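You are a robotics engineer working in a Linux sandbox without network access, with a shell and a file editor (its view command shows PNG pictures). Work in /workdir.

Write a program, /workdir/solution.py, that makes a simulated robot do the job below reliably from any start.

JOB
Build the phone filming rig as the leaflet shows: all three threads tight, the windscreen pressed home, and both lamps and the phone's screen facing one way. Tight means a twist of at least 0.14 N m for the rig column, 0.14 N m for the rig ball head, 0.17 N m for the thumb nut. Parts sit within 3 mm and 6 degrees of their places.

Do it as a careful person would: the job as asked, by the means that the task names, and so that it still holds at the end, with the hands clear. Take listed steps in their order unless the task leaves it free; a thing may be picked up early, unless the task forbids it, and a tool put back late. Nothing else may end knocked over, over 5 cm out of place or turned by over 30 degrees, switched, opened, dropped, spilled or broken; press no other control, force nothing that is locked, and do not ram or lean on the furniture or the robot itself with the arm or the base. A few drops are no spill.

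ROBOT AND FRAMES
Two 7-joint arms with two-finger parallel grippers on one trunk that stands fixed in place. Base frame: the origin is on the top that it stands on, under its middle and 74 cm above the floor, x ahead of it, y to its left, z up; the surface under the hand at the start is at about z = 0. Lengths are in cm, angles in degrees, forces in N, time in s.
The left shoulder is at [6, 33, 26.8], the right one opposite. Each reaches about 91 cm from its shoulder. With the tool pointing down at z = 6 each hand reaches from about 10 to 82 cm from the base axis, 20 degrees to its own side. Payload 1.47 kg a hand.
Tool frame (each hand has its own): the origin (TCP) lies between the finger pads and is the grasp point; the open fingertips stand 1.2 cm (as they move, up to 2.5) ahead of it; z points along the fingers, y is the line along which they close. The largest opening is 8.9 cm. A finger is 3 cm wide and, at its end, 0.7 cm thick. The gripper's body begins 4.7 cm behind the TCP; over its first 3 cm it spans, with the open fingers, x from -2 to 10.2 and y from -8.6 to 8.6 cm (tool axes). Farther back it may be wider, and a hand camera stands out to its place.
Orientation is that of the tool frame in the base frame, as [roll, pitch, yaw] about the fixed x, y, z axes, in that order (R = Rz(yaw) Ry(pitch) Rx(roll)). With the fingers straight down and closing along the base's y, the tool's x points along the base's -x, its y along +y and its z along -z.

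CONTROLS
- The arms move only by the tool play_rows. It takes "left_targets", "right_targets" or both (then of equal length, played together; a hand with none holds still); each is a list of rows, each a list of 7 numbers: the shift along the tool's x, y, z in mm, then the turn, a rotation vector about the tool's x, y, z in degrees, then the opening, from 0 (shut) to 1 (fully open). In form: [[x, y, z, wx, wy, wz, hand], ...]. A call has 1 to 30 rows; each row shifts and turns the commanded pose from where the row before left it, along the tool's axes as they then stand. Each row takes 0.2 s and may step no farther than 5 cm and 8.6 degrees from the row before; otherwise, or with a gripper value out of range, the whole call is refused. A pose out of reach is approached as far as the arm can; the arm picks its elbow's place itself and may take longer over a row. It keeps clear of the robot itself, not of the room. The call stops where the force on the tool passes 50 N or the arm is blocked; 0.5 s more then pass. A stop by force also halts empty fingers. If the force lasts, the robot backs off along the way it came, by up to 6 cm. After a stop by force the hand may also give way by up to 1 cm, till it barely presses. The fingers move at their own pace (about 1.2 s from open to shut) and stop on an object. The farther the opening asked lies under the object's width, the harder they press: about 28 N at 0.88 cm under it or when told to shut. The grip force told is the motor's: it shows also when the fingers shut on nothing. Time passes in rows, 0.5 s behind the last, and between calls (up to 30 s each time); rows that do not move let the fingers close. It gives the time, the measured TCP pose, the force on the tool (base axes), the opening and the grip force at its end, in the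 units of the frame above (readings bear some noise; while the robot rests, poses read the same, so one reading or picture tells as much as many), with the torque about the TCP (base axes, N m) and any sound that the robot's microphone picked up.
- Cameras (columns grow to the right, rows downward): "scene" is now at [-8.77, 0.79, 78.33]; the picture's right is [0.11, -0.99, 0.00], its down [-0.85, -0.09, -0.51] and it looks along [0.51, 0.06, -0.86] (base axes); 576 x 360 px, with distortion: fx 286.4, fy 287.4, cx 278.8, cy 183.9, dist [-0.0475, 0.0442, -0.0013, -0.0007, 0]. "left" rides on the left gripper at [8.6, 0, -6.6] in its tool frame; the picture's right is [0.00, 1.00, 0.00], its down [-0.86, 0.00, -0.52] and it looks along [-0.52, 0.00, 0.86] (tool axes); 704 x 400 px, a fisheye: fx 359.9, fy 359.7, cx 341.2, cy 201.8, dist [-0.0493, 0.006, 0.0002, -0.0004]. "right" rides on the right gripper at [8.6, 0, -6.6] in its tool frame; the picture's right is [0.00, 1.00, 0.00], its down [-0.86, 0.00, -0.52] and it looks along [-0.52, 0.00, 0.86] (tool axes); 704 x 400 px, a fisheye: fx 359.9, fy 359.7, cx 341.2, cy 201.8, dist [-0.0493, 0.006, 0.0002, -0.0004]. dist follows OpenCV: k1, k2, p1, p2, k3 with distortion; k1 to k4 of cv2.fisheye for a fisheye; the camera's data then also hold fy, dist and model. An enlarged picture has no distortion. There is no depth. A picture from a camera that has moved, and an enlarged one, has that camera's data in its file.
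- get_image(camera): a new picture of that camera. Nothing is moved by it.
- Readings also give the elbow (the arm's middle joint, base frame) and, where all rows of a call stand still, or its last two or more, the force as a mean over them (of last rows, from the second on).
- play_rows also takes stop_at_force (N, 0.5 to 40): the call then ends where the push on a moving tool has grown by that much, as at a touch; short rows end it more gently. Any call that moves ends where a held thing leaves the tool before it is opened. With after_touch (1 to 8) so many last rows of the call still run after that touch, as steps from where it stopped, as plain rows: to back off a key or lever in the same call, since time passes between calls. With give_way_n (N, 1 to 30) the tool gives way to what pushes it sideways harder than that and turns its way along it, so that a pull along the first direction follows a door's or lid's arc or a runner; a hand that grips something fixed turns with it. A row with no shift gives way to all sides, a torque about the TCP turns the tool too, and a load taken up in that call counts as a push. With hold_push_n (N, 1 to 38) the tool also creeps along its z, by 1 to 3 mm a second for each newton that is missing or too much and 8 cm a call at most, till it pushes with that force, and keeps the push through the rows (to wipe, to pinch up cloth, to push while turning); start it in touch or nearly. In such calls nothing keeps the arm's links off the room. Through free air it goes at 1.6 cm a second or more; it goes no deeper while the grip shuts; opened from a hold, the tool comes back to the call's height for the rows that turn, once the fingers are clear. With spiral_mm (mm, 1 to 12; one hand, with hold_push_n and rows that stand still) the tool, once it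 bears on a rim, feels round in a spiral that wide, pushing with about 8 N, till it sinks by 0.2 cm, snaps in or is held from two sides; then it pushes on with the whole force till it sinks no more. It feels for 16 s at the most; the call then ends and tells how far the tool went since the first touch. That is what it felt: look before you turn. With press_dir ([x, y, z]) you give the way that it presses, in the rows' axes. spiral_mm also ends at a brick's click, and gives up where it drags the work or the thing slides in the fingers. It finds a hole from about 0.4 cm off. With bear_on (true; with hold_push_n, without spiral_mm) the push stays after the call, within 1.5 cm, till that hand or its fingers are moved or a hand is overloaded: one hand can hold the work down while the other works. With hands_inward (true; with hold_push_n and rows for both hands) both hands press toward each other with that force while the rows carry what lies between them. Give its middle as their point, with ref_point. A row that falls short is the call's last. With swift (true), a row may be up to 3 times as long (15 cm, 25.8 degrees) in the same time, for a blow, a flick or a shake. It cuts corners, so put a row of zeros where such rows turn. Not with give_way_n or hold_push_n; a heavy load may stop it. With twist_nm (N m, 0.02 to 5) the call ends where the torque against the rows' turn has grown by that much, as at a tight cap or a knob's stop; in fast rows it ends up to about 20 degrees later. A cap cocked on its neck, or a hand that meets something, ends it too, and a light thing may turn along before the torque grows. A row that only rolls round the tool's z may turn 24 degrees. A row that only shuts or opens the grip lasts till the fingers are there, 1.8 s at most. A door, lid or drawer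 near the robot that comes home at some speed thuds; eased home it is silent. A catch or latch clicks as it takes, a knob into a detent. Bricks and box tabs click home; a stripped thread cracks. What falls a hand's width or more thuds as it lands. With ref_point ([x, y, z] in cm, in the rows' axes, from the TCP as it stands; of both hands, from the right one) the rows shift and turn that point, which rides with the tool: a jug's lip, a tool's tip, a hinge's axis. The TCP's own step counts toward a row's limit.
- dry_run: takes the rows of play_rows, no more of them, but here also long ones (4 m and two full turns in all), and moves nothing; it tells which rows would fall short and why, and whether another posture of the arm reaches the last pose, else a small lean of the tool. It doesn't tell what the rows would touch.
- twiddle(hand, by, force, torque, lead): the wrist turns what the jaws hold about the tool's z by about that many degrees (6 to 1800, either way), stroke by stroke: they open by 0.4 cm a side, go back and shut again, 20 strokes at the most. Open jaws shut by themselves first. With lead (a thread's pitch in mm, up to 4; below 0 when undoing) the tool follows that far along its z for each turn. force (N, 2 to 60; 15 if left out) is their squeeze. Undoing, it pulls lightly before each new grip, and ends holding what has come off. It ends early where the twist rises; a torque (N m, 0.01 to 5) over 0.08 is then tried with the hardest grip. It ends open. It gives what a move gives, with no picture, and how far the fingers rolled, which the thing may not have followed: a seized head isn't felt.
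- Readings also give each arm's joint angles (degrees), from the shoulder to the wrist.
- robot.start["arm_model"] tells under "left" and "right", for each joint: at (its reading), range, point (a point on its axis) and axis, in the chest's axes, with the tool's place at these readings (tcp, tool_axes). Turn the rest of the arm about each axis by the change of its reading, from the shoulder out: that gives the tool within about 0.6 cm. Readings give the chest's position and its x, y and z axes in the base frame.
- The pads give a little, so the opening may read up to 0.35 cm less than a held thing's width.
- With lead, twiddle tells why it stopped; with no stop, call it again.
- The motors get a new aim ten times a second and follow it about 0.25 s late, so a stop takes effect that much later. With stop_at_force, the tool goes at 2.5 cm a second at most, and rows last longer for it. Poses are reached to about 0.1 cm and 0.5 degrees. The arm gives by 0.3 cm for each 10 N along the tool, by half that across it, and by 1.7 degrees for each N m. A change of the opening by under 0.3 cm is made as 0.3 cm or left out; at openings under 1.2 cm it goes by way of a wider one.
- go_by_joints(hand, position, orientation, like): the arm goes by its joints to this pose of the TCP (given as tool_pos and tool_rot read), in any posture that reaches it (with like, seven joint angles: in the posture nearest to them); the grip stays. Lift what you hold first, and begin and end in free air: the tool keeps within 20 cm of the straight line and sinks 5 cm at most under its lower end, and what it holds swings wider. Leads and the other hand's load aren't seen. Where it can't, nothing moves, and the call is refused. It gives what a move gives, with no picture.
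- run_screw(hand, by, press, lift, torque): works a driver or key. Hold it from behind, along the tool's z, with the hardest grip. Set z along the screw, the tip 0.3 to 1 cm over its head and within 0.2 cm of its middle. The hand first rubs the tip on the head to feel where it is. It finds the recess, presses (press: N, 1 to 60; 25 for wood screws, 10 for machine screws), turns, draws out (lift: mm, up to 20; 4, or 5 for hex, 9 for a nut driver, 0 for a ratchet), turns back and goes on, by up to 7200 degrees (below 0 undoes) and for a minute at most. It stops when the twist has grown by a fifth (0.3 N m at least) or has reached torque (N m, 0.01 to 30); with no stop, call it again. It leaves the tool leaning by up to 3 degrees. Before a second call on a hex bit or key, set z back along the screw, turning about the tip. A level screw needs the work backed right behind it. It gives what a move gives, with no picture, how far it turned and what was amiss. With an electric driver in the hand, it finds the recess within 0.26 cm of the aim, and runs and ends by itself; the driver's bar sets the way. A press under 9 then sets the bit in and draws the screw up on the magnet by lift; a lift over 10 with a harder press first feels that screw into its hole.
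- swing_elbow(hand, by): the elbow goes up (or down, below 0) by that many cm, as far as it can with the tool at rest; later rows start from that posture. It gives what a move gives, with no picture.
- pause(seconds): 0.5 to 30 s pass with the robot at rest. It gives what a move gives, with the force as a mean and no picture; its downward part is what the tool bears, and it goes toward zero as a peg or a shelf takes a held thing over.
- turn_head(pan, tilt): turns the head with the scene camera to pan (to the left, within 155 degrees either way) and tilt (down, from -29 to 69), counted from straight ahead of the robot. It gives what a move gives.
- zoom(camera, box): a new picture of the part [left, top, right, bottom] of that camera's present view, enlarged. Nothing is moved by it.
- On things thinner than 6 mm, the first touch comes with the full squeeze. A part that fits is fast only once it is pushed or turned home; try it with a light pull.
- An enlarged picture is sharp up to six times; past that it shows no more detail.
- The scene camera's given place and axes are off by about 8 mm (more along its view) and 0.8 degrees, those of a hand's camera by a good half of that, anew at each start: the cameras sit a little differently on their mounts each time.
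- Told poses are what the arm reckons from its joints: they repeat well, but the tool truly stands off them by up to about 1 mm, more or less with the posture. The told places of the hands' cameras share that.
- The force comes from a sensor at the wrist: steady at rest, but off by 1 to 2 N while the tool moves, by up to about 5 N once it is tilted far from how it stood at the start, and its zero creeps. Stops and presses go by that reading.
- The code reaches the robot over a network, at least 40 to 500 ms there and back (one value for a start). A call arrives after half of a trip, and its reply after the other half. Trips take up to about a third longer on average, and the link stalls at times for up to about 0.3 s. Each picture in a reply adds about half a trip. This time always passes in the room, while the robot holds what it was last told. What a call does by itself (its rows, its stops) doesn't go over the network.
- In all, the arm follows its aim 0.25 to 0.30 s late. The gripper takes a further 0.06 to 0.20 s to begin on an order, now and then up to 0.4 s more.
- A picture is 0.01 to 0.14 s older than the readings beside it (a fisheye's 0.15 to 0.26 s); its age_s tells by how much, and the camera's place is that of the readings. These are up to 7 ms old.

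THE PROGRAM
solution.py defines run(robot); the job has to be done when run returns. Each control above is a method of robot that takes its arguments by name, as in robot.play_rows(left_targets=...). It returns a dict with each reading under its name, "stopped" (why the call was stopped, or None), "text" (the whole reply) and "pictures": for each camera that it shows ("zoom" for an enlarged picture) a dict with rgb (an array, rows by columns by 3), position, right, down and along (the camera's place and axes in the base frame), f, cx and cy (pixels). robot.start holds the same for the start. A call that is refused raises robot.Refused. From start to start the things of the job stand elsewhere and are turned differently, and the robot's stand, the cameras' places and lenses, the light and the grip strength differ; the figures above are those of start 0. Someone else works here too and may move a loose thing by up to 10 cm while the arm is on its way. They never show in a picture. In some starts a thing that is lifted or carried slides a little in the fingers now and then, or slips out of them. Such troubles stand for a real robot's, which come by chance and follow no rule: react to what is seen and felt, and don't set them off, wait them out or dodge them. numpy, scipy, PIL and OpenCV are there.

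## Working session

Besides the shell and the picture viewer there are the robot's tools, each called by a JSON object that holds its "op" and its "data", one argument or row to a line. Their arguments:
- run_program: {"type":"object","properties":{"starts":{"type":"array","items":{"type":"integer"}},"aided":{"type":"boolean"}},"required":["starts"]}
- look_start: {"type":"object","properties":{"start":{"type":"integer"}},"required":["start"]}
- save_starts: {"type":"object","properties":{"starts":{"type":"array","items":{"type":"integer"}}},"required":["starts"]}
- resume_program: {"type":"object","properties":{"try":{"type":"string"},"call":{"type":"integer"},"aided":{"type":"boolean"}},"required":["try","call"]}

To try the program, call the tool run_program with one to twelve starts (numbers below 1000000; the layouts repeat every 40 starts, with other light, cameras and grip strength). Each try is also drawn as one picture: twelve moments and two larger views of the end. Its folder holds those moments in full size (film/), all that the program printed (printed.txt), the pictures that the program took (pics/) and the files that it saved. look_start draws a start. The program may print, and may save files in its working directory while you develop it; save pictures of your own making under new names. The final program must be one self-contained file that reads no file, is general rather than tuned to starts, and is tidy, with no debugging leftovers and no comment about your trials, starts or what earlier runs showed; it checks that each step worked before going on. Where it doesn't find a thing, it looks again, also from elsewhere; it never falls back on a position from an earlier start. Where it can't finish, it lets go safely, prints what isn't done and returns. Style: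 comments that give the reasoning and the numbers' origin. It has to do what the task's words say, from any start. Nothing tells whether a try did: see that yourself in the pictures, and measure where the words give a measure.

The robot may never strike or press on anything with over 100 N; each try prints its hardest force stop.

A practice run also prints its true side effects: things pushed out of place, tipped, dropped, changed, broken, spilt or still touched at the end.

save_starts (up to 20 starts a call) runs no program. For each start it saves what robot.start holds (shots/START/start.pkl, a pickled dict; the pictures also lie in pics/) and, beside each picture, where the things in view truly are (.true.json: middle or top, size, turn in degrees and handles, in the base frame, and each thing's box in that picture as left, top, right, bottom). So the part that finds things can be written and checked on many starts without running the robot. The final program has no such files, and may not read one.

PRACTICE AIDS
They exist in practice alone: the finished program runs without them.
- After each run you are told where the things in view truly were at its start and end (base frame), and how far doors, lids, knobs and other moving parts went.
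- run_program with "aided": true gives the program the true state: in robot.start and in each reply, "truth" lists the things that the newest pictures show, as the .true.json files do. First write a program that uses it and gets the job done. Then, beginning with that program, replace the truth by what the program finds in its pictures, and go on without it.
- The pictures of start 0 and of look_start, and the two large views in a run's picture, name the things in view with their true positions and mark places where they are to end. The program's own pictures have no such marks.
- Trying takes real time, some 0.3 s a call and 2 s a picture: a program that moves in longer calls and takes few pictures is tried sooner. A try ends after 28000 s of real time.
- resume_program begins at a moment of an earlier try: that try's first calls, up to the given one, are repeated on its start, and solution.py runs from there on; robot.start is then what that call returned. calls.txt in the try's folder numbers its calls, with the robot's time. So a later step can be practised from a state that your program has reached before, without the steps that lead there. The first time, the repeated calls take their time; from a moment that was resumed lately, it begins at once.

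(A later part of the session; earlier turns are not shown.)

```bash
cd /workdir && cat src/30_arm.py
```

```text
# ---------------------------------------------------------------- the arms

FULL_WIDTH = 8.9
ROW_UNITS = np.repeat([10, 180 / np.pi], 3)  # rows are in mm and degrees
PARKED = np.radians([-50, -40, 0, 110, 0, 70, 0])
CAMERA = pose((8.65, 0, -6.62), turn("y", -31.15)[:3, :3] @ turn("z", 90)[:3, :3])  # in the tool's frame
# The post that carries the head, as balls (x, y, z, radius): foot, bracket and pole.
POST = np.array([[0, 0, 3, 6], [0, 0, 10, 7]] + [[-1, 0, z, 3.5] for z in range(18, 84, 6)], float)


class Trouble(Exception):
    """A step did not work out.  It may be tried again."""


class NoWay(Trouble):
    """The arm can't get to a pose."""


def fingertip(width):
    """How far the fingertips stand ahead of the TCP: they swing on links 5.47 cm long."""
    return math.sqrt(5.47 ** 2 - (3.5 - (FULL_WIDTH - width) / 2) ** 2) - 3.0


def gripper_boxes(width):
    """The gripper as boxes (low and high corner) in the tool's frame.  The first four are the fingers."""
    tip, y = fingertip(width), width / 2
    finger = [[(-1.6, y, tip - 4), (1.6, y + 0.7, tip)], [(-1.6, y, tip - 4.2), (1.6, y + 1.35, tip - 0.9)],
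              [(-1.4, y, tip - 6), (1.4, y + 2.2, tip - 3.8)], [(-0.7, y, -8.6), (0.7, 0.4 * width + 5.2, -3.2)]]
    sides = [b for lo, hi in finger for b in ([lo, hi], [(lo[0], -hi[1], lo[2]), (hi[0], -lo[1], hi[2])])]
    body = [[(-2.7, -5.1, -9), (2.9, 5.1, -4.6)], [(-3.8, -5.3, -18), (3.8, 5.3, -9)],
            [(-5.7, -2, -12), (-3, 2, -8.2)], [(7.2, -1.4, -10), (11, 1.4, -6.4)], [(3, -0.6, -13), (8, 0.6, -8.5)]]
    return np.array(sides + body, float)


def gripper_body(T, width):
    """The fingers, a little enlarged, for what they hide in a picture."""
    grown = gripper_boxes(width)[:9] + [[-0.08] * 3, [0.08] * 3]
    return Body(Shape(*[("gripper", box(*b.T)) for b in grown]), T)


def box_distance(points, boxes):
    """Signed distances, points by boxes."""
    d = np.maximum(boxes[:, 0] - points[:, None], points[:, None] - boxes[:, 1])
    return np.linalg.norm(np.maximum(d, 0), axis=2) + np.minimum(d.max(2), 0)


def box_floor(T, boxes):
    """The height of each box's lowest corner."""
    return T[2, 3] + np.minimum(boxes[:, 0] * T[2, :3], boxes[:, 1] * T[2, :3]).sum(1)


class Arm:
    """One arm's kinematics, from the model that the robot tells.  Joint angles are in radians here."""

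    def __init__(self, start, side):
        model, chest = start["arm_model"][side], pose(start["chest position"], np.array(start["chest axes"]).T)
        self.zero, (self.low, self.high) = np.radians(model["at"]), np.radians(model["range"]).T
        self.points, self.axes = apply(chest, model["point"]), unit(model["axis"]) @ chest[:3, :3].T
        self.tool = chest @ pose(model["tcp"], Rotation.from_matrix(np.array(model["tool_axes"]).T).as_matrix())
        self.cross = np.array([np.cross(np.eye(3), a) for a in self.axes])
        self.shoulder = self.points[0]

    def forward(self, q):
        """For rows of joint angles: the tool's poses, and a point on and the direction of each axis."""
        R, t = np.tile(np.eye(3), (len(q), 1, 1)), np.zeros((len(q), 3))
        points, axes = np.empty((2, len(q), 7, 3))
        for j, K in enumerate(self.cross):
            points[:, j], axes[:, j] = R @ self.points[j] + t, R @ self.axes[j]
            d = (q[:, j] - self.zero[j])[:, None, None]
            R = R @ (np.eye(3) + np.sin(d) * K + (1 - np.cos(d)) * (K @ K))
            t = points[:, j] - R @ self.points[j]
        T = np.tile(np.eye(4), (len(q), 1, 1))
        T[:, :3, :3], T[:, :3, 3] = R, t
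        return T @ self.tool, points, axes

    def descend(self, goals, q, steps=30):
        """Damped least squares from these postures, with the elbow drawn upward; also which arrived."""
        low, high = self.low + 0.08, self.high - 0.08
        low[3] = 0.5  # not quite stretched
        for i in range(steps):
            T, points, axes = self.forward(q)
            error = np.hstack([(goals[:, :3, 3] - T[:, :3, 3]) / 30,
                               Rotation.from_matrix(goals[:, :3, :3] @ T[:, :3, :3].transpose(0, 2, 1)).as_rotvec()])
            J = np.concatenate([np.cross(axes, T[:, None, :3, 3] - points) / 30, axes], 2).transpose(0, 2, 1)
            pull = -q * [0, 0, 0.3, 0, 0.03, 0, 0] * (i < steps - 6)
            solved = np.linalg.solve(J @ J.transpose(0, 2, 1) + 1e-3 * np.eye(6), error[..., None] - J @ pull[..., None])
            d = (J.transpose(0, 2, 1) @ solved)[..., 0] + pull
            q = np.clip(q + d * np.minimum(1, 0.5 / abs(d).max(1, keepdims=True).clip(1e-9)), low, high)
        return q, np.linalg.norm(error, axis=1) < 2e-3

    def strain(self, q):
        """Grows as a posture nears a joint's limit, a stretched or folded arm, or a hanging elbow."""
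        room = np.minimum(q - self.low, self.high - q)
        return ((np.maximum(0.6 - room, 0) ** 2).sum(-1) * 6 + 3 * np.maximum(0.9 - q[..., 3], 0) ** 2
                + abs(q[..., 2]) + 0.15 * abs(q[..., 4]) + 0.05 * abs(q[..., 6]))

    def solve(self, goals, near=None):
        """The best posture for each pose, and its strain (inf where the pose is out of reach)."""
        goals = np.array(goals)
        wrists = [(0, 70)] if (goals[:, 2, 2] < -0.9).all() else [(0, 70), (80, 60), (-80, 60), (0, -10)]
        seeds = np.radians([[0, -10, 0, 100, a, b, c] for a, b in wrists for c in (-120, 0, 120)])
        q = np.tile(seeds, (len(goals), 1, 1))
        to_wrist = goals[:, :3, 3] - 22 * goals[:, :3, 2] - self.shoulder
        q[..., 0] = (np.arctan2(to_wrist[:, 1], to_wrist[:, 0]) * self.axes[0, 2])[:, None]
        q, arrived = self.descend(np.repeat(goals, len(seeds), 0), q.reshape(-1, 7))
        cost = np.where(arrived, self.strain(q), np.inf)
        if near is not None:
            cost = cost + 0.1 * abs(q - near).max(1)
        best = cost.reshape(len(goals), -1).argmin(1) + len(seeds) * np.arange(len(goals))
        return q[best], cost[best]

    def balls(self, q):
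        """The arm as balls (x, y, z, radius): 4 for its foot, 4 upper arm, 5 forearm, 3 wrist."""
        T, points, axes = (a[0] for a in self.forward(q[None]))
        shoulder, elbow, wrist = points[1], points[3], points[5]
        flange = T[:3, 3] - 19 * T[:3, 2]
        bend = wrist + axes[4] * ((elbow - wrist) @ axes[4])  # the forearm is cranked at the elbow
        return np.array([[*shoulder[:2], z, r] for z, r in ((0, 6.5), (8, 5.5), (16, 6), (26, 8))]
                        + [[*(shoulder + (elbow - shoulder) * s), 7.5] for s in (0.25, 0.5, 0.75, 1)]
                        + [[*(bend + (wrist - bend) * s), r] for s, r in ((0, 7), (0.25, 6), (0.5, 5.5), (0.75, 6), (1, 6.5))]
                        + [[*flange, 4.5], [*(flange - 6 * T[:3, 2]), 5], [*((flange + wrist) / 2), 5]])


def ball_gap(a, b):
    return (np.linalg.norm(a[:, None, :3] - b[:, :3], axis=2) - a[:, None, 3] - b[:, 3]).min()


class Room:
    """What a hand has to keep clear of: points on the things, balls for the rest of the robot, and a floor."""

    def __init__(self, bodies, balls, floor):
        self.clouds = [(b.middle(), b.shape.radius, b.cloud()) for b in bodies]
        self.balls, self.floor = balls, floor

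    def near(self, centre, radius):
        found = [c for m, r, c in self.clouds if np.linalg.norm(m - centre) < r + radius]
        points = np.concatenate(found) if found else np.empty((0, 3))
        return points[((points - centre) ** 2).sum(1) < radius ** 2]

    def box_gap(self, T, boxes, limit=5.0):
        """Least distance from boxes in the frame T to the things and the robot, up to a limit."""
        lo, hi = boxes[:, 0].min(0), boxes[:, 1].max(0)
        back = inv(T)
        points = apply(back, self.near(apply(T, (lo + hi) / 2), np.linalg.norm(hi - lo) / 2 + limit))
        points = points[((points > lo - limit) & (points < hi + limit)).all(1)]
        gap = (box_distance(apply(back, self.balls[:, :3]), boxes).min(1) - self.balls[:, 3]).min()
        return min(limit, gap, box_distance(points, boxes).min() if len(points) else limit)

    def hand_gap(self, T, width):
        """The gripper's clearance.  Only the fingers may come close to the table."""
        boxes = gripper_boxes(width)
        return min(self.box_gap(T, boxes), box_floor(T, boxes[4:]).min())

    def load_gap(self, body):
        return self.box_gap(body.T, np.array([[c.min(0), c.max(0)] for c in body.shape.corners]))

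    def arm_gap(self, arm, q, T, width):
        """The arm's clearance from the things, the table, the rest of the robot and itself."""
        balls = arm.balls(q)
        own = box_distance(apply(inv(T), balls[:8, :3]), gripper_boxes(width)).min(1) - balls[:8, 3]
        gap = min(ball_gap(balls[4:], self.balls), ball_gap(balls[11:], balls[:5]) + 1, own.min(),
                  (balls[4:, 2] - balls[4:, 3]).min())
        for *centre, radius in balls[4:]:
            points = self.near(np.array(centre), radius + 5)
            if len(points):
                gap = min(gap, np.linalg.norm(points - centre, axis=1).min() - radius)
        return gap


class Hand:
    """One arm with its gripper and camera."""

    def __init__(self, job, side):
        self.job, self.side, self.arm = job, side, Arm(job.robot.start, side)
        self.opening = 1.0
        self.held = None  # the part in the fingers
        self.hold = None  # its pose in the tool's frame
        self.grip = self.origin = None  # how and where it was taken
        self.depth_error = None  # what the camera gets wrong about its distance
        self.table_colour = None
        self.mount = np.eye(4)  # how the camera truly sits against its told pose
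        self.lens = job.robot.start["pictures"][side]
        # The tool's pose is followed row by row and renewed with each picture, since a picture's
        # told pose is steadier than the readings.  `bias` is what the readings differ from it by.
        self.bias = np.zeros(3)
        self.T = self.told()

    def reading(self, name):
        return self.job.readings[f"{self.side}_{name}"]

    def told(self):
        return pose(self.bias + self.reading("tool_pos"),
                    Rotation.from_euler("xyz", self.reading("tool_rot"), degrees=True).as_matrix())

    @property
    def q(self):
        return np.radians(self.reading("joint angles"))

    @property
    def width(self):
        return self.reading("width")

    @property
    def force(self):
        return np.array(self.reading("ft_force"))

    def room(self, without=(), planning=False):
        """All that this hand has to avoid.  A plan counts on the other arm being parked by then."""
        other = self.job.other(self)
        q = PARKED if planning else other.q
        T = other.arm.forward(q[None])[0][0]
        hand = [[*apply(T, p), r] for p, r in (((0, 0, -2), 7), ((0, 0, -9), 11))]
        bodies = [b for b in self.job.bodies() if b is not self.held and b not in without]
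        return Room(bodies, np.concatenate([POST, other.arm.balls(q), hand]), self.job.floor)

    def command(self, name, expected=None, **arguments):
        """Calls a control that moves the tool, and keeps track of the tool and its load."""
        reply = self.job.call(name, **arguments)
        self.T = self.told()
        if expected is not None and not reply["stopped"]:
            distance, angle = apart(self.T, expected)
            if distance < 0.25 and angle < 0.6:
                self.T = expected
        if self.held:
            self.held.T = self.T @ self.hold
            if reply["stopped"]:
                self.rest()  # lets the fingers close, should they be empty now
            if not self.is_gripping():
                self.held.lost, self.held = True, None
                raise Trouble("a part slipped out of the fingers")
        return reply

    def is_gripping(self):
        """The foam windscreen squashes to under 60 % of its width; the rest to within 4 mm of it."""
        soft = self.held.kind == "windscreen"
        return self.width > (0.35 * self.grip.width if soft else max(0.5 * self.grip.width, self.grip.width - 0.8))

    # -- straight moves

    def play(self, rows, **options):
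        """Plays rows, thirty to a call, and gives the last reply."""
        for i in range(0, len(rows), 30):
            chunk, expected = np.array(rows[i:i + 30], float), self.T
            for row in chunk:
                expected = expected @ twist_pose(row / ROW_UNITS)
            options[self.side + "_targets"] = [row + [self.opening] for row in chunk.tolist()]
            reply = self.command("play_rows", None if "hold_push_n" in options else expected, **options)
            if reply["stopped"]:
                break
        return reply

    def rows_to(self, goal, step):
        """Rows of at most `step` cm along a straight line, with a gentle beginning and end."""
        distance, angle = apart(self.T, goal)
        n = max(1, math.ceil(max(distance / step, angle / 7.0)))
        shares = np.ones(n) if n < 3 or step < 1 else np.concatenate([[0.35, 0.7], np.ones(n - 2), [0.65, 0.3]])
        whole = pose_twist(inv(self.T) @ goal)
        poses = [twist_pose(whole * s) for s in np.concatenate([[0], np.cumsum(shares) / shares.sum()])]
        return [pose_twist(inv(a) @ b) * ROW_UNITS for a, b in zip(poses, poses[1:])]

    def slide(self, goal, step=2.0, **options):
        """Moves straight to a pose; whether it went all the way."""
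        return not self.play(self.rows_to(goal, step), **options)["stopped"]

    def go(self, goal, step=2.0):
        if not self.slide(goal, step):
            raise Trouble("the arm was stopped on its way")

    def set_width(self, width):
        self.opening = float(np.clip(width / FULL_WIDTH, 0, 1))
        self.play(np.zeros((1, 6)))

    def rest(self, seconds=0.5):
        """Waits, and gives the mean force."""
        self.job.call("pause", seconds=seconds)
        return self.force

    # -- long moves

    def gap_at(self, room, q, T=None):
        T = self.arm.forward(q[None])[0][0] if T is None else T
        width = max(self.width, self.opening * FULL_WIDTH)
        gaps = [room.hand_gap(T, width), room.arm_gap(self.arm, q, T, width), T[2, 3] - 3 - room.floor]
        if self.held:
            load = Body(self.held.shape, T @ self.hold)
            gaps += [room.load_gap(load), apply(load.T, load.shape.all_corners)[:, 2].min()]
        return min(gaps)

    def leg_is_free(self, room, a, b, margin):
        """Whether the straight way in joint space keeps a margin, or as much of it as its ends allow."""
        n = int(abs((b - a) * [70, 70, 50, 60, 35, 35, 18]).sum() / min(margin + 1, 4)) + 2  # cm for a radian
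        ends = [self.gap_at(room, q) if np.array_equal(q, end) else margin for q, end in zip((a, b), room.ends)]
        for s in np.random.default_rng(0).permutation(np.arange(1, n + 1) / n):
            wanted = min(margin, ends[0] - 0.3 + s * n * 0.3, ends[1] - 0.3 + (1 - s) * n * 0.3)
            if self.gap_at(room, a + (b - a) * s) < wanted:
                return False
        return True

    def routes(self, start, goal):
        """Lists of postures from start to goal, the short ones first: direct, or by way of higher ones."""
        def ways_out(q):
            T = self.arm.forward(q[None])[0][0]
            aside = [shift(z=z - T[2, 3]) @ T for z in (24, 31, 38, 46) if z > T[2, 3] + 3] + [T @ shift(z=-8)]
            found, arrived = self.arm.descend(np.array(aside), np.tile(q, (len(aside), 1)))
            tucked = np.array([q[0], -0.7, 0, 1.7, 0, 0.85, q[6]])  # tool down, close in and about 50 cm up
            return [[q], [q, tucked]] + [[q, via] + more for via in found[arrived] for more in ([], [tucked])]

        found = [out + back[::-1] for out, back in itertools.product(ways_out(start), ways_out(goal))]
        return sorted(found, key=lambda r: sum(0.8 + abs(b - a).max() for a, b in zip(r, r[1:])))

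    def travel(self, goal, q=None):
        """Goes to a pose by the joints, around whatever is in the way."""
        if q is None:
            (q,), (strain,) = self.arm.solve([goal], self.q)
            if not np.isfinite(strain):
                raise NoWay("a pose is out of reach")
        room, refused = self.room(), set()
        if self.gap_at(room, q) < 0.3:
            raise NoWay("a pose is too close to something")

        @functools.cache
        def free(a, b, margin):
            return self.leg_is_free(room, np.array(a), np.array(b), margin)

        for _ in range(4):
            room.ends = self.q, q
            routes = [list(itertools.pairwise(map(tuple, r))) for r in self.routes(self.q, q)]
            route = next((r for margin in (3.0, 1.5, 0.7) for r in routes
                          if all(leg not in refused and free(*leg, margin) for leg in r)), None)
            if route is None:
                break
            for leg in route:
                if not self._leg(*np.array(leg), goal if leg is route[-1] else None):
                    refused.update([leg, (tuple(self.q), leg[1])])
                    break
            else:
                return
        raise NoWay("there is no free way for the arm")

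    def go_to_first(self, poses):
        """Travels to the first of these poses that can be reached with room to spare; whether there was one."""
        room = self.room()
        for T, q, strain in zip(poses, *self.arm.solve(poses, self.q)):
            if strain < 4 and self.gap_at(room, q) > 1.5:
                try:
                    self.travel(T, q)
                    return True
                except NoWay:
                    pass
        return False

    def _leg(self, a, b, goal):
        """One straight way in joint space, in pieces short enough that the robot takes no other."""
        n = int(abs((b - a) / [1.2, 1.2, 1.2, 1.4, 1.4, 1.4, 7]).max()) + 1
        for i in range(1, n + 1):
            q = a + (b - a) * i / n
            T = goal if i == n and goal is not None else self.arm.forward(q[None])[0][0]
            try:
                reply = self.command("go_by_joints", hand=self.side, position=(T[:3, 3] - self.bias).tolist(),
                                     orientation=Rotation.from_matrix(T[:3, :3]).as_euler("xyz", degrees=True).tolist(),
                                     like=np.degrees(q).tolist())
            except self.job.robot.Refused:
                return False
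            if reply["stopped"]:
                raise Trouble("the arm was stopped on its way: " + reply["stopped"])
        return True

    def park(self):
        """Draws the arm in, high and turned to its own side, out of the other's way."""
        if abs(self.q - PARKED)[:6].max() > 0.2:
            q = np.append(PARKED[:6], np.clip(self.q[6], -1.5, 1.5))
            self.travel(self.arm.forward(q[None])[0][0], q)

    # -- pictures

    def look(self, points, margin=1.0):
        """An enlarged picture that takes in these points and `margin` cm around them."""
        c = apply(inv(self.T @ CAMERA @ self.mount), np.atleast_2d(points))
        angle = np.arctan2(np.hypot(c[:, 0], c[:, 1]), c[:, 2])
        bent = angle * (1 + self.lens["dist"][0] * angle ** 2)  # the fisheye's leading term
        uv = unit(c[:, :2]) * bent[:, None] * self.lens["f"] + [self.lens["cx"], self.lens["cy"]]
        pad = margin * self.lens["f"] / np.linalg.norm(c, axis=1).min()
        return self.zoom((uv.min(0) + uv.max(0)) / 2, (uv.max(0) - uv.min(0)).max() / 2 + pad)

    def zoom(self, centre, half):
        """The enlarged picture is always a square, also where the box has to be cut to fit the view."""
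        size = np.array(self.lens["rgb"].shape[1::-1], float)
        half = float(np.clip(half, size[0] / 12, 0.38 * size[0]))
        centre = np.clip(centre, [half, 20], size - [half, 20])
        reach = np.array([half, min(half, centre[1], size[1] - centre[1])])
        self.rest()  # the picture is up to a quarter of a second old
        picture = self.job.call("zoom", camera=self.side, box=np.concatenate([centre - reach, centre + reach]).tolist())
        view = View(picture["pictures"]["zoom"], self.mount)
        self.T = view.told @ inv(CAMERA)
        self.bias += 0.3 * (self.T - self.told())[:3, 3]
        if self.held:
            self.held.T = self.T @ self.hold
        view.gripper = gripper_body(self.T, self.width)
        return view

    def look_down(self, eyes):
        """A wide picture straight down from the first of these places that the camera can reach, or None.

        Comes with the robot's balls, which hide some of the table in it.
        """
        self.job.other(self).park()
        poses = [pose(eye) @ turn("z", heading(eye - self.arm.shoulder) + swing - 90) @ DOWN @ inv(CAMERA)
                 for eye in np.array(eyes, float) for swing in (0, 60, -60)]
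        if not self.go_to_first(poses):
            return None
        view = self.zoom([self.lens["cx"], self.lens["cy"]], 250)
        return view, np.concatenate([POST] + [hand.arm.balls(hand.q)[:13] for hand in self.job.hands])
```

```bash
cd /workdir && cat src/35_find.py src/40_calib.py src/45_grips.py
```

```text
# ---------------------------------------------------------------- finding things on the table

# Colours against the table's, so that they hold in any light: the ranges of log brightness,
# log red over green and log blue over green, as read off the parts in pictures.
COLOURS = {
    "table": ((-0.7, 0.7), (-0.04, 0.04), (-0.045, 0.045)),
    "black": ((-9, -0.65), (-0.2, 0.1), (-0.15, 0.3)),
    "screen": ((-9, -0.5), (-0.2, 0.7), (-1.0, 0.3)),
    "steel": ((-0.9, 9), (-0.2, 0.02), (0.04, 0.3)),
    "white": ((-0.7, 9), (-0.15, 0.02), (0.025, 0.25)),
    "paper": ((-0.7, 9), (-0.07, 0.0), (0.04, 0.12)),
    "panel": ((-0.8, 0.3), (-0.03, 0.07), (-0.25, 0.02)),
    "wood": ((-1.1, 0.3), (0.04, 0.2), (-0.3, -0.04)),
    "brass": ((-1.5, 9), (-0.05, 0.22), (-1.2, -0.18)),
    "orange": ((-2, 9), (0.22, 0.7), (-1.5, -0.25)),
    "red": ((-9, 9), (0.6, 9), (-0.3, 0.3)),
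    "blue": ((-9, 9), (-9, -0.2), (0.4, 9)),
    "teal": ((-9, 9), (-9, -0.3), (-0.2, 0.3)),
}
COLOUR_INDEX = {name: i for i, name in enumerate(COLOURS)}
CELL = 0.5
# All of the table that the arms reach, as a grid of points.
GRID = np.stack(np.meshgrid(np.arange(-15, 90, CELL), np.arange(-80, 80, CELL), indexing="ij"), -1)


def table_colour(views):
    """The middle colour right in front of the robot, where the table fills most of any picture."""
    points = np.array([[x, y, 0] for x in range(14, 46) for y in range(-25, 26)], float)
    pixels = [(v, v.project(points)) for v in views]
    return np.median(np.concatenate([v.smooth[tuple(uv[v.inside(uv)].astype(int).T[::-1])] for v, uv in pixels]), 0)


def rests(shape, spins):
    """The poses in which a shape can lie on the table, but for its yaw.  The upright one is first."""
    planes, found = ConvexHull(shape.all_corners).equations, []
    for down in (-UP, [0, 1, 0], [0, -1, 0], [1, 0, 0], [-1, 0, 0], UP):
        for _ in range(3):  # it settles on the face of its hull that lies under its centroid
            slope = np.maximum(planes[:, :3] @ down, 1e-9)
            down = planes[(-(planes[:, :3] @ shape.centroid + planes[:, 3]) / slope).argmin(), :3]
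        if all((spin[:3, :3] @ down) @ -T[2, :3] < 0.95 for T in found for spin in spins):
            T = pose(R=Rotation.align_vectors([-UP], [down])[0].as_matrix())
            found.append(shift(*-apply(T, shape.middle)[:2], -apply(T, shape.all_corners)[:, 2].min()) @ T)
    return found


class Sighting:
    """A wide view, with how well each pixel suits each colour, and which pixels show the robot."""

    STRIDE = 6  # masks are made on every sixth pixel

    def __init__(self, view, table, balls):
        self.view = view
        c = np.log((view.smooth + 4) / (table + 4), dtype=np.float32)
        measures = (c[..., 1], c[..., 0] - c[..., 1], c[..., 2] - c[..., 1])
        self.suits = np.empty(c.shape[:2] + (len(COLOURS),), np.uint8)
        for i, ranges in enumerate(COLOURS.values()):
            inside = [np.minimum(m - low, high - m) / soft for m, (low, high), soft in zip(measures, ranges, (0.2, 0.025, 0.03))]
            self.suits[..., i] = 255 * np.clip(0.5 + np.minimum.reduce(inside), 0, 1)
        self.uv = np.stack(np.meshgrid(*[np.arange(0.0, n, self.STRIDE) for n in view.size]), -1)
        self.masks = {}
        to = balls[:, :3] - view.eye
        along = view.rays(self.uv) @ to.T
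        self.robot = ((to ** 2).sum(1) - np.maximum(along, 0) ** 2 < balls[:, 3] ** 2).any(-1) | self.covered(view.gripper)

    def covered(self, body):
        key = id(body.shape), body.T.tobytes()
        if key not in self.masks:
            self.masks[key] = self.view.cast(self.uv.reshape(-1, 2), [body])[1].reshape(self.uv.shape[:2]) == 0
        return self.masks[key]

    def clear(self, known):
        """The pixels in which neither the robot nor a known thing can hide something."""
        hidden = np.logical_or.reduce([self.robot] + [self.covered(b) for b in known])
        return cv2.dilate(hidden.astype(np.uint8), np.ones((3, 3), np.uint8)) == 0

    def read(self, uv, clear):
        """The colours' shares at these pixels, and which pixels count."""
        u, v = np.moveaxis(uv.clip(0, self.view.size - 1).round().astype(int), -1, 0)
        valid = self.view.inside(uv) & clear[v // self.STRIDE, u // self.STRIDE]
        return self.suits[v, u] * (valid[..., None] / np.float32(255)), valid


class Chart:
    """What some sightings show beside the known things.  `table` marks the grid points on the table."""

    HEIGHT = 17  # up to the bar on the rig; what is higher adds nothing

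    def __init__(self, sightings, known, table=True):
        self.sightings, self.known, self.table = sightings, known, table
        self.clear = [s.clear(known) for s in sightings]
        self.layer = functools.cache(self._layer)

    def _layer(self, z):
        """At a height: each colour's mean share, and how free a point is.  It is free if any view sees table through it."""
        points = np.dstack([GRID, np.full(GRID.shape[:2], z)])
        total, free, count = 0, 0, 0
        for sighting, clear in zip(self.sightings, self.clear):
            suits, valid = sighting.read(sighting.view.project(points), clear)
            total, free, count = total + suits, np.maximum(free, suits[..., 0]), count + valid
        mean = total / np.maximum(count, 1).astype(np.float32)[..., None]
        return np.moveaxis(mean - mean[..., :1], -1, 0).copy(), np.where(count, free, 0.5).astype(np.float32)

    def probes(self, body):
        """Points of a body as seen from above, with their colours and weights, and points all round it."""
        rng = np.random.default_rng(0)
        cloud, found = body.cloud(), []
        for x, y in ((0, 0), (25, 0), (-25, 0), (0, 25), (0, -25)):
            eye = np.array([x, y, 50.0])
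            rays = unit(cloud[rng.integers(len(cloud), size=200)] + rng.normal(0, 0.3, (200, 3)) - eye)
            depth, piece = body.shape.cast(apply(inv(body.T), eye), rays @ body.T[:3, :3])
            found += [(eye + r * (d + 0.15), body.shape.colours[k]) for r, d, k in zip(rays, depth, piece) if k >= 0]
        inner = []
        for colour in sorted({c for _, c in found}):  # the small patches of colour tell the most
            points = np.array([p for p, c in found if c == colour and p[2] < self.HEIGHT]).reshape(-1, 3)
            inner += [(p, COLOUR_INDEX[colour]) for p in rng.permutation(points)[:int(1.2 * len(points) ** 0.5)]]
        outline = cloud[ConvexHull(cloud[:, :2]).vertices, :2]
        sides = np.roll(outline, -1, 0) - outline
        lengths = np.linalg.norm(sides, axis=1)
        at = np.linspace(0, lengths.sum(), 24, endpoint=False)
        k = np.searchsorted(lengths.cumsum(), at, "right")
        ring = outline[k] + unit(sides[k]) * (at - lengths.cumsum()[k] + lengths[k])[:, None] + unit(sides[k])[:, ::-1] * [0.8, -0.8]
        return inner, np.c_[ring, np.full(len(ring), min(cloud[:, 2].max() / 2, 2))]

    def guesses(self, shape, rest, period, count):
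        """The likeliest poses: the shape's colours inside it and bare table round it."""
        inner, ring = self.probes(Body(shape, rest))
        terms = ([(p, self.layer(round(p[2]))[0][c], 1 / len(inner)) for p, c in inner]
                 + [(p, self.layer(round(p[2]))[1], 0.7 / len(ring)) for p in ring])
        step = min(15, math.degrees(1.2 / np.linalg.norm(ring[:, :2], axis=1).max()))  # the rim moves 1.2 cm
        (nx, ny), found = GRID.shape[:2], []
        for yaw in np.arange(0, period, step):
            score, R = np.zeros((nx, ny), np.float32) - np.logical_not(self.table), turn("z", yaw)
            for p, layer, weight in terms:
                i, j = (apply(R, p)[:2] / CELL).round().astype(int)
                score[max(-i, 0):nx - max(i, 0), max(-j, 0):ny - max(j, 0)] += \
                    np.float32(weight) * layer[max(i, 0):nx + min(i, 0), max(j, 0):ny + min(j, 0)]
            for _ in range(3):
                i, j = np.unravel_index(score.argmax(), score.shape)
                found.append((float(score[i, j]), shift(*GRID[i, j]) @ R @ rest))
                score[max(i - 6, 0):i + 7, max(j - 6, 0):j + 7] = -1
        best = []
        for score, T in sorted(found, key=lambda f: -f[0]):
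            middle = apply(T, shape.middle)
            if len(best) < count and all(np.linalg.norm(apply(B, shape.middle) - middle) > 2
                                         or abs(wrap(apart(B, T)[1], period)) > 35 for _, B in best):
                best.append((score, T))
        return best

    def shares(self, body):
        """For each sighting: the part of a body that it shows, and how well the colours there suit it."""
        cloud = body.cloud()[::max(len(body.shape.cloud()) // 300, 1)]
        colours = np.array([COLOUR_INDEX[c] for c in body.shape.colours])
        for sighting, clear in zip(self.sightings, self.clear):
            uv = sighting.view.project(cloud + 0.12 * (body.middle() - cloud))
            suits, valid = sighting.read(uv, clear)
            _, which, piece = sighting.view.cast(uv, [body])
            hit = np.nonzero(valid & (which == 0))[0]
            suits[:, COLOUR_INDEX["steel"]] += 0.7 * suits[:, 0]  # steel mirrors the table
            yield valid.mean(), suits[hit, colours[piece[hit]]].mean() if len(hit) else 0.0

    def confirm(self, shape, T):
        """Fits a guess to the edges.  Gives how well edges and colours bear it out (0 to 1, None if unseen), and the pose."""
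        body = Body(shape, T)
        shown = np.array([share for share, _ in self.shares(body)])
        distance = np.array([np.linalg.norm(s.view.eye - body.middle()) for s in self.sightings])
        use = [i for i in np.argsort(-shown / distance)[:4] if shown[i] > 0.5]
        if not use:
            return None, T
        fit = Fit([self.sightings[i].view for i in use], body, self.known, pose(body.middle()),
                  [0.45, 0.45, 0.1, 0.5, 0.5, min(8, 40 / shape.radius)])
        colour = np.array([suits for _, suits in self.shares(Body(shape, fit.T))])[use].mean()
        return fit.quality * min(colour, 1), fit.T

    def find(self, shape, poses, spins=1):
        """The best score and pose for a shape that lies in one of these ways, and is alike in `spins` yaws if upright."""
        best = 0.0, None
        for rest in poses:
            for _, T in self.guesses(shape, rest, 360 / spins if lean(rest) < 5 else 360, 5):
                score, T = self.confirm(shape, T)
                best = max(best, (score or 0.0, T), key=lambda found: found[0])
                if best[0] > 0.85:  # a wrong pose does not get over 0.75
                    return best
            if best[0] > 0.75:
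                break
        return best


def calibrate(hand, base, others):
    """Finds how the hand's camera sits on its mount, and with it the base's place.

    The base's disc is seen from two heights and three sides.  Only the true mount puts it at one
    and the same place, flat on the table, in all of these pictures.
    """
    middle = np.array([0, 0, 1.0])
    outward, seen = heading(base.T[:3, 3] - hand.arm.shoulder), []
    for x, y, z, yaw in ((0, 0, 24, -120), (0, 0, 24, 0), (0, 0, 24, 120), (0, 0, 13, 120), (0, 0, 13, 0),
                         (0, 0, 13, -120), (-6, 6, 17, 0), (0, -6, 17, 0)):
        try:
            hand.travel(shift(*base.T[:2, 3], z) @ turn("z", outward) @ shift(x, y) @ turn("z", yaw) @ DOWN)
        except Trouble:
            continue
        view = hand.look(apply(base.T, base.shape.all_corners), 1.5)
        fit = Fit([view], base, others, base.T, [0.9, 0.9, 0.7, 1, 1, 0.001])
        if fit.quality > 0.6:
            T = inv(view.told) @ fit.T
            seen.append((view.told, apply(T, middle), T[:3, 2]))
    if len(seen) < 4:
        raise Trouble("the base can't be seen well enough")

    def misfit(x):
        # Each term over its spread: 0.3 mm and 0.3 degrees for a picture, 4 to 8 mm and 0.45 degrees for the mount.
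        cameras = [(told @ twist_pose(x[:6]), point, normal) for told, point, normal in seen]
        return np.concatenate([(apply(T, point) - middle - [*x[6:], 0]) / 0.03 for T, point, _ in cameras]
                              + [(T[:3, :3] @ normal)[:2] / 0.005 for T, _, normal in cameras]
                              + [x[:3] / [0.4, 0.4, 0.8], x[3:6] / 0.008])

    x = least_squares(misfit, [0] * 6 + list(base.T[:2, 3]), loss="soft_l1", f_scale=2).x
    hand.mount, base.T = twist_pose(x[:6]), shift(*x[6:])
    note("calibrated", hand.side, len(seen), x[:3], np.degrees(x[3:6]), x[6:], abs(misfit(x)).max())


# ---------------------------------------------------------------- where to grip, and with which hand

class Grip:
    """A way to hold a part: the tool's pose in the part's frame, and the part's width there."""

    def __init__(self, T, width, spare, cost):
        self.T, self.width, self.cost = T, width, cost
        self.open = min(width + spare, FULL_WIDTH)  # the opening on the way there and back


# Where the jaws can close on a part: a point that the pads are to cover, the axis of closing, the
# width there, how far the fingertips may reach past the point, and a cost for the poorer ones.
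HANDLES = {
    "column": [((0, 0, 4.6), "y", 2.4, 1.2, 0)],
    "ball head": [((0, 0, 5.75), "y", 3.95, 1.5, 0)],
    "bar": [((0, 0, 0.8), "y", 2.8, 0.5, 0), ((-2.5, 0, 0.8), "y", 2.8, 0.5, 1), ((2.5, 0, 0.8), "y", 2.8, 0.5, 1)],
    "nut": [((0, 0, 1.45), "y", 2.4, 0.8, 0)],
    "lamp": [((0, 0.1, 5.2), "x", 5.8, 1.0, 0), ((0, 0.1, 5.2), "y", 2.2, 1.0, 0.5)],
    "cradle": [((0, 0.69, 5.8), "y", 0.42, 1.0, 0), ((0, 0.1, 5.2), "x", 8.1, 1.0, 3)],
    "microphone": [((0, 0, 6.0), "y", 1.9, 1.2, 0)],
    "windscreen": [((0, 0, 2.6), "y", 3.4, 1.0, 0)],
    "phone": [((0, 0, 13.0), "y", 0.86, 1.2, 0)],
    "filter": [((0, 0, 5.6), "y", 0.3, 0.6, 0)],
}
ROUND = ("column", "ball head", "nut", "windscreen")
# The turns about its z axis after which a part is the same again.
SPINS = {**{kind: range(0, 360, 30) for kind in ROUND}, "microphone": (0, 90, 180, 270), "bar": (0, 180),
         "filter": (0, 180), "lamp": (0,), "cradle": (0,), "phone": (0,)}


class Part(Body):
    def __init__(self, name, T):
        self.name, self.kind = name, "filter" if "filter" in name else name.rstrip(" 12")
        super().__init__(SHAPES[name.rstrip(" 12")], T)
        self.spins = [turn("z", a) for a in SPINS.get(self.kind, (0,))]
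        self.rests = rests(self.shape, self.spins)
        self.lost = False  # whether it has to be looked for
        self.fitted = False  # whether it is on the rig
        self.failed = []  # the hands and grips that did not work out


def grips_for(part, T):
    """The grips that a part offers at the pose T: jaws level, and the tool at most 65 degrees from vertical."""
    grips = []
    spins = part.spins
    if part.kind in ROUND and abs(T[2, 2]) < 0.7:
        spins = [turn("z", heading(T[2, :2]))]  # it lies: the one spin that makes its y axis level
    for (point, axis, width, depth, cost), spin in itertools.product(HANDLES[part.kind], spins):
        for sign in (1, -1) if len(spins) == 1 else (1,):
            closing = sign * (T @ spin)[:3, "xy".index(axis)]
            if abs(closing[2]) > 0.26:
                continue
            down = unit(closing * closing[2] - UP)
            level = pose(apply(T @ spin, point), np.column_stack([np.cross(closing, down), closing, down]))
            for tilt in (0, -25, 25, -35, 35, -45, 45, -55, 55, -65, 65):
                tool = level @ turn("y", tilt) @ shift(z=depth - fingertip(width))
                # The fingers stay 1.5 mm off the table, as long as enough of the pads still covers the point.
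                back = max(0.15 - box_floor(tool, gripper_boxes(width)[:2]).min(), 0) / -tool[2, 2]
                if back < depth + 0.1:
                    grips.append(Grip(inv(T) @ tool @ shift(z=-back), width, 1.2 if width < 1 else 1.8, cost))
    return grips


def retreat(part, grip):
    """How far the tool has to back along its z axis till the open fingers are clear of the part."""
    c = apply(inv(grip.T), part.shape.cloud())
    between = (abs(c[:, 0]) < 2.2) & (abs(c[:, 1]) < grip.open / 2 + 2)
    return fingertip(grip.open) - c[between, 2].min() + 1.0


class Move:
    """A plan: one hand takes a part by a grip and brings it to a goal."""

    def __init__(self, hand, grip, goal, cost, q):
        self.hand, self.grip, self.goal, self.cost, self.q = hand, grip, goal, cost, q


def stances(hand, room, part, poses, grips):
    """What it costs a hand to hold the part at each pose by the grip beside it, and the arm's postures."""
    cost, q = np.full(len(grips), np.inf), np.zeros((len(grips), 7))
    for i, (T, grip) in enumerate(zip(poses, grips)):
        tool = T @ grip.T
        if tool[2, 2] > -0.4 or box_floor(tool, gripper_boxes(grip.width)[:4]).min() < 0.1:
            continue
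        wide, narrow = room.hand_gap(tool, grip.open), room.hand_gap(tool, grip.width)
        if wide > 0.15 and narrow > 0.15:
            gap = min(wide, room.hand_gap(tool @ shift(z=-3), grip.open), room.hand_gap(tool @ shift(z=-7), grip.open))
            if gap > 0.15:
                cost[i] = 2 * max(1 - gap / 2.5, 0) ** 2
    good = np.nonzero(np.isfinite(cost))[0]
    if len(good):
        q[good], strain = hand.arm.solve([poses[i] @ grips[i].T for i in good])
        cost[good] += strain
    return cost, q


def plan_move(job, part, start, goals, upright_tool=False):
    """The easiest move that brings the part from `start` to one of the goals, or None."""
    grips = grips_for(part, start)
    if upright_tool:
        grips = [g for g in grips if (goals[0] @ g.T)[2, 2] < -0.995]
    else:
        grips = [g for g in grips if (goals[0] @ g.T)[2, 2] < -0.4]
    options = []
    for hand in job.hands:
        room = hand.room(without=[part], planning=True)
        take, q_take = stances(hand, room, part, [start] * len(grips), grips)
        best = [i for i in np.argsort(take)[:max(4, 48 // len(goals))] if np.isfinite(take[i])]
        pairs = list(itertools.product(best, goals))
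        give, q_give = stances(hand, room, part, [T for _, T in pairs], [grips[i] for i, _ in pairs])
        for (i, goal), cost, q in zip(pairs, give, q_give):
            tilts = (start @ grips[i].T)[2, 2] + (goal @ grips[i].T)[2, 2] + 2
            total = take[i] + cost + grips[i].cost + 2 * tilts + 0.1 * abs(q - q_take[i]).max()
            if np.isfinite(total):
                options.append((Move(hand, grips[i], goal, total, (q_take[i], q)), room))
    for move, room in sorted(options, key=lambda o: o[0].cost):
        if all(room.arm_gap(move.hand.arm, q, T @ move.grip.T, move.grip.open) > 1.0
               for q, T in zip(move.q, (start, move.goal))):
            return move
    return None
```

```bash
cd /workdir && cat src/48_survey.py src/60_handle.py src/65_mount.py
```

```text
# ---------------------------------------------------------------- surveying the table

# Where the left camera looks down from; the right one mirrors it.  At this height the gripper
# passes over the leaflet and the partition, and the views overlap on all of the table.
STATIONS = ((14, 68, 52), (34, 44, 52), (36, 10, 52), (20, 12, 52))
MORE_STATIONS = ((24, 56, 50), (46, 28, 50), (44, -8, 50), (26, -6, 50), (14, 14, 50))
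# The big things come first, so that a small one is not taken for a piece of them.
BY_SIZE = ("bar", "phone", "lamp 1", "lamp 2", "cradle", "ball head", "microphone", "column", "windscreen",
           "orange filter", "white filter", "nut")


def tour(job, stations):
    """Wide pictures from both hands, each as (hand, view, the robot's balls)."""
    shots = []
    for hand, side in zip(job.hands, (1, -1)):
        hand.set_width(FULL_WIDTH)
        for x, y, z in stations:
            shot = hand.look_down([(x, side * y, z)])
            if shot:
                shots.append((hand, *shot))
    return shots


def sightings_of(shots):
    """Shots as sightings, by the cameras' mounts as they are known by now."""
    for hand, view, _ in shots:
        view.T = view.told @ hand.mount
        if hand.table_colour is None:
            hand.table_colour = table_colour([v for h, v, _ in shots if h is hand])
    return [Sighting(view, hand.table_colour, balls) for hand, view, balls in shots]


def map_table(job, sightings):
    """The grid points within the outline of the bare table, but for those under the robot."""
    bare = cv2.morphologyEx((Chart(sightings, []).layer(0)[1] > 0.8).astype(np.uint8), cv2.MORPH_OPEN, np.ones((3, 3)))
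    _, labels, stats, _ = cv2.connectedComponentsWithStats(bare)
    largest = labels == 1 + stats[1:, cv2.CC_STAT_AREA].argmax()
    table = cv2.fillConvexPoly(np.zeros_like(bare), cv2.convexHull(cv2.findNonZero(largest.astype(np.uint8))), 1) > 0
    for foot in [np.zeros(3)] + [hand.arm.shoulder for hand in job.hands]:
        table &= np.linalg.norm(GRID - foot[:2], axis=2) > 8
    return table


def partition_behind(leaflet, table):
    """The partition stands along that edge of the table which the leaflet has its back to."""
    points = np.concatenate([GRID[table], apply(leaflet.T, leaflet.shape.all_corners)[:, :2]])
    middle, back = points.mean(0), heading(leaflet.T[:3, 1])
    distance, yaw = min((((points - middle) @ turn("z", a)[:2, 0]).max(), a) for a in back + np.arange(-20, 21))
    return Body(PARTITION, shift(*middle) @ turn("z", yaw - 90) @ shift(y=distance))


def find_furniture(job, sightings):
    """Finds the leaflet, the partition, the base and the rack with its things; whether all were there."""
    job.table, job.fixed = map_table(job, sightings), []
    full_rack = joined([Body(EMPTY_RACK, np.eye(4))] + [Body(SHAPES[name], T) for name, T in RACK.items()]).shape
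    found = []
    for shape, spins in ((LEAFLET, 1), (SHAPES["base"], 360), (full_rack, 1)):
        chart = Chart(sightings, found[:], job.table)
        if job.calibrated:
            score, T = chart.find(shape, [np.eye(4)], spins)
        else:  # the views may be a cm apart as yet, so that only the colours count
            score, T = chart.guesses(shape, np.eye(4), 360 / spins, 1)[0]
            score -= 0.5
        note("furniture", score, T[:2, 3] if T is not None else None)
        if score < 0.35:
            return False
        found.append(Body(shape, shift(*T[:2, 3]) @ turn("z", heading(T[:3, 0]))))
    leaflet, base, rack = found
    if leaflet.T[:2, 1] @ (leaflet.T - base.T)[:2, 3] < 0:  # it faces the work
        leaflet.T = leaflet.T @ turn("z", 180)
    job.fixed = [leaflet, Body(EMPTY_RACK, rack.T), partition_behind(leaflet, job.table)]
    for name, T in {"base": base.T, **{name: rack.T @ T for name, T in RACK.items()}}.items():
        job.parts[name].T, job.parts[name].lost = T, False
    return True


def search(job, sightings, least):
    """Looks for the lost parts in these sightings; whether none is left."""
    for part in (job.parts[name] for name in BY_SIZE):
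        if part.lost:
            chart = Chart(sightings, job.bodies(), job.table)
            score, T = chart.find(part.shape, part.rests, 360 if part.kind in ROUND else len(part.spins))
            note("search", part.name, score, T[:3, 3] if T is not None else None, lean(T) if T is not None else None)
            if score > least:
                part.T, part.lost = T, False
    return not any(part.lost for part in job.parts.values())


def survey(job):
    """Finds all things, and calibrates both cameras on the way."""
    job.floor = 36  # the partition's height, until it is known where things stand
    for hand in job.hands:
        hand.go(shift(z=max(job.floor + 8 - hand.T[2, 3], 1)) @ hand.T, 3.5)
    shots = tour(job, STATIONS)
    if not find_furniture(job, sightings_of(shots)):
        shots += tour(job, MORE_STATIONS)
        if not find_furniture(job, sightings_of(shots)):
            raise Trouble("the leaflet, the base or the rack can't be found")
    job.floor = 6  # the fingertips then pass over the parts, which are not known yet
    base = job.parts["base"]
    for hand in job.hands:
        job.other(hand).park()
        calibrate(hand, base, [b for b in job.bodies() if b is not base])
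    job.calibrated, sightings = True, sightings_of(shots)
    if not (find_furniture(job, sightings) and search(job, sightings, 0.6)):
        sightings = sightings_of(shots + tour(job, MORE_STATIONS))
        if not find_furniture(job, sightings):
            raise Trouble("the leaflet, the base or the rack can't be found")
        search(job, sightings, 0.45)
    job.floor = 0


def review(job, sightings):
    """Checks that the rig and the loose parts are where they were; gives the parts that are not."""
    rig = [part for part in job.parts.values() if part.fitted]
    whole = joined(rig)
    chart = Chart(sightings, [b for b in job.bodies() if b not in rig], job.table)
    score, T = chart.confirm(whole.shape, whole.T)
    note("review rig", score)
    if score is not None and score < 0.5:
        score, T = max((score, T), chart.find(whole.shape, [np.eye(4)], 1 if job.parts["bar"].fitted else 360),
                       key=lambda found: found[0])
    if score is not None and score > 0.4:
        move_along(rig, shift(*T[:2, 3]) @ turn("z", heading(T[:3, 0])) @ inv(whole.T))
    gone = []
    for part in job.parts.values():
        if not part.fitted and not part.lost:
            score, T = Chart(sightings, [b for b in job.bodies() if b is not part]).confirm(part.shape, part.T)
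            note("review", part.name, score)
            if score is not None and score < 0.35:
                gone.append(part)
    return gone


def look_again(job, point):
    """Looks round a point for what has been moved or dropped, and then, if need be, all over the table."""
    hand = min(job.hands, key=lambda h: abs(np.linalg.norm((point - h.arm.shoulder)[:2]) - 42))
    hand.set_width(FULL_WIDTH)
    way = pose(point * [1, 1, 0]) @ turn("z", heading(point - hand.arm.shoulder))
    near = [hand.look_down([apply(way, (x * share, y * share, z)) for share in (1, 0.4) for z in (42, 52)])
            for x, y in ((-8, 14), (-8, -14), (8, 0))]
    shots, doubtful = [(hand, *shot) for shot in near if shot], set()
    for stations, least in (((), 0.6), (STATIONS, 0.55), (MORE_STATIONS, 0.4)):
        shots += tour(job, stations) if stations else []
        if shots:
            sightings = sightings_of(shots)
            for part in review(job, sightings):
                part.lost = True
                doubtful.add(part)
            if search(job, sightings, least):
                return
    for part in doubtful:  # it is nowhere else, so a close look will tell
        part.lost = False


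# ---------------------------------------------------------------- taking, carrying and letting go

def corners(*bodies):
    return np.concatenate([apply(b.T, b.shape.all_corners) for b in bodies])


def measure(job, bodies, views, sigma):
    """Fits things that rest together.  `sigma`: along the table, upward, in lean and in yaw."""
    along, up, tilt, yaw = sigma
    body = joined(bodies) if len(bodies) > 1 else bodies[0]
    others = [b for b in job.bodies() if b not in bodies]
    return Fit(views, body, others, pose(body.middle()), [along, along, up, tilt, tilt, yaw])


def take(job, part, move):
    """Grips a part and lifts it.  One picture can't tell depth well, so it is first seen from two sides."""
    hand, grip = move.hand, move.grip
    job.other(hand).park()
    hand.set_width(grip.open)
    back, views = retreat(part, grip), []
    roll = -1 if move.q[0][6] > 0 else 1  # toward the middle of the wrist's range
    above = [part.T @ grip.T @ shift(z=-back - extra) @ turn("z", a)
             for a in (110 * roll, -110 * roll, 70 * roll, -70 * roll, 0) for extra in (4, 9)]
    if hand.go_to_first(above):
        views.append(hand.look(corners(part), 2))
        fit = measure(job, [part], views, (0.6, 0.1, 0.5, 4))
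        note("see", part.name, fit)
        if fit.quality < 0.55:
            raise Trouble("the part isn't where it was")
        part.T = fit.T
    hand.travel(part.T @ grip.T @ shift(z=-back))
    views.append(hand.look(corners(part), 1.5))
    fit = measure(job, [part], views, (0.2, 0.15, 0.5, 1.5))
    note("take", part.name, fit, fit.newest)
    if fit.newest < 0.55:
        raise Trouble("the part isn't where it was")
    part.T = fit.T
    hand.go(part.T @ grip.T @ shift(z=-back))
    if not hand.slide(part.T @ grip.T, 0.5, stop_at_force=5):
        raise Trouble("the fingers met something")
    hand.set_width(grip.width - 0.6 if part.kind == "windscreen" else 0)
    note("width", hand.width, hand.reading("grip_force"), hand.rest())
    hand.held, hand.hold, hand.depth_error = part, inv(hand.T) @ part.T, None
    check_hold(job, hand)
    hand.go(shift(z=3) @ hand.T, 0.6)
    note("lifted", hand.width, hand.rest())


def check_hold(job, hand):
    """Measures how the part sits in the fingers.

    The first picture is taken while the part's place is still known from two sides.  What that
    picture gets wrong in depth is taken out of the later ones.
    """
    part = hand.held
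    view = hand.look(corners(part), 1.5)
    sight = unit(part.middle() - view.eye)
    pads = hand.T @ shift(z=fingertip(hand.width) - 1)
    others = [b for b in job.bodies() if b is not part]
    fit = Fit([view], part, others, pads, [0.2, 0.15, 0.25, 0.7, 1.5, 1.0])
    if hand.depth_error is None:
        hand.depth_error = (apply(fit.T, part.shape.middle) - part.middle()) @ sight
    note("hold", part.name, fit, hand.depth_error)
    part.T = shift(*(-hand.depth_error * sight)) @ fit.T
    hand.hold = inv(hand.T) @ part.T


def let_go(hand, grip):
    part = hand.held
    hand.set_width(grip.open)
    hand.held = None
    hand.go(hand.T @ shift(z=-retreat(part, grip) - 1), 1.0)


def put_down(job, move):
    """Stands the held part on the table."""
    hand = move.hand
    part = hand.held
    hand.travel(shift(z=5) @ move.goal @ inv(hand.hold))
    check_hold(job, hand)
    goal = move.goal @ inv(hand.hold)
    hand.go(shift(z=0.6) @ goal)
    touched = not hand.slide(shift(z=-0.5) @ goal, 0.05, stop_at_force=2.5)
    note("put down", touched, (hand.T - goal)[:3, 3], hand.rest())
    let_go(hand, move.grip)
    part.T = move.goal
    fit = measure(job, [part], [hand.look(corners(part), 1.5)], (0.3, 0.1, 0.5, 3))
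    note("stands", part.name, fit)
    part.T = fit.T


def line_up(job, move, receivers, seat, height):
    """Brings the held part to `height` cm above its seat, both being measured with the same camera.

    The seat is given in the last receiver's frame; gives it in the base frame.
    """
    hand = move.hand
    spin = inv(upright(receivers[-1].T) @ seat) @ move.goal
    views = []
    for side in (1, -1):  # the held part hides what is right under it
        tool = shift(z=height) @ move.goal @ inv(hand.hold)
        if hand.go_to_first([tool @ shift(-4, side * y, -z) for y in (7, 4) for z in (2, 5, 8, 11)]):
            views.append(hand.look(corners(*receivers), 1.5))
    fit = measure(job, receivers, views, (0.25, 0.15, 0.3 if len(receivers) == 1 else 0.05, 1.5))
    note("receiver", receivers[-1].name, fit)
    change = fit.T @ inv(receivers[0].T)
    for body in receivers:
        body.T = change @ body.T
    goal = receivers[-1].T @ seat @ spin
    hand.travel(shift(z=height + 1) @ goal @ inv(hand.hold))
    check_hold(job, hand)
    hand.go(shift(z=height) @ goal @ inv(hand.hold))
    return goal


# ---------------------------------------------------------------- fitting parts to the rig

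SIDE_GIVE = 0.015  # cm for each newton across the tool, as told for the arm


def touch_down(hand, seat_z, entry):
    """Lowers the held part into its seat; gives the height at which it came to bear."""
    free = hand.rest()

    def height():
        return (hand.T @ hand.hold)[2, 3] - seat_z

    def sink(to, step):
        return height() <= to or hand.slide(shift(z=to - height()) @ hand.T, step, stop_at_force=3)

    for _ in range(5):
        # The arm stops a quarter of a second late, so it creeps wherever a touch is likely.
        if sink(entry + 0.3, 0.2) and sink(entry - 0.5, 0.04) and sink(0.4, 0.12) and sink(-0.4, 0.04):
            break
        note("stop", height(), hand.force - free)
        if height() < 0.25:
            break
        hand.go(shift(z=-0.12) @ hand.T)
        push = hand.rest() - free
        note("bears", height(), push, hand.reading("wrist_torque"))
        if np.hypot(*push[:2]) > 0.7:
            hand.go(shift(*(push[:2] * SIDE_GIVE + unit(push[:2]) * 0.02), 0.05) @ hand.T)
        elif push[2] > 2:
            break
    return height()


def turn_held(hand, degrees, step, **options):
    """Turns the held part clockwise about its own axis."""
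    n = math.ceil(abs(degrees) / step)
    axis = upright(hand.T @ hand.hold)
    row = pose_twist(inv(hand.T) @ axis @ turn("z", -degrees / n) @ inv(axis) @ hand.T) * ROW_UNITS
    return hand.play([row] * n, **options)
```

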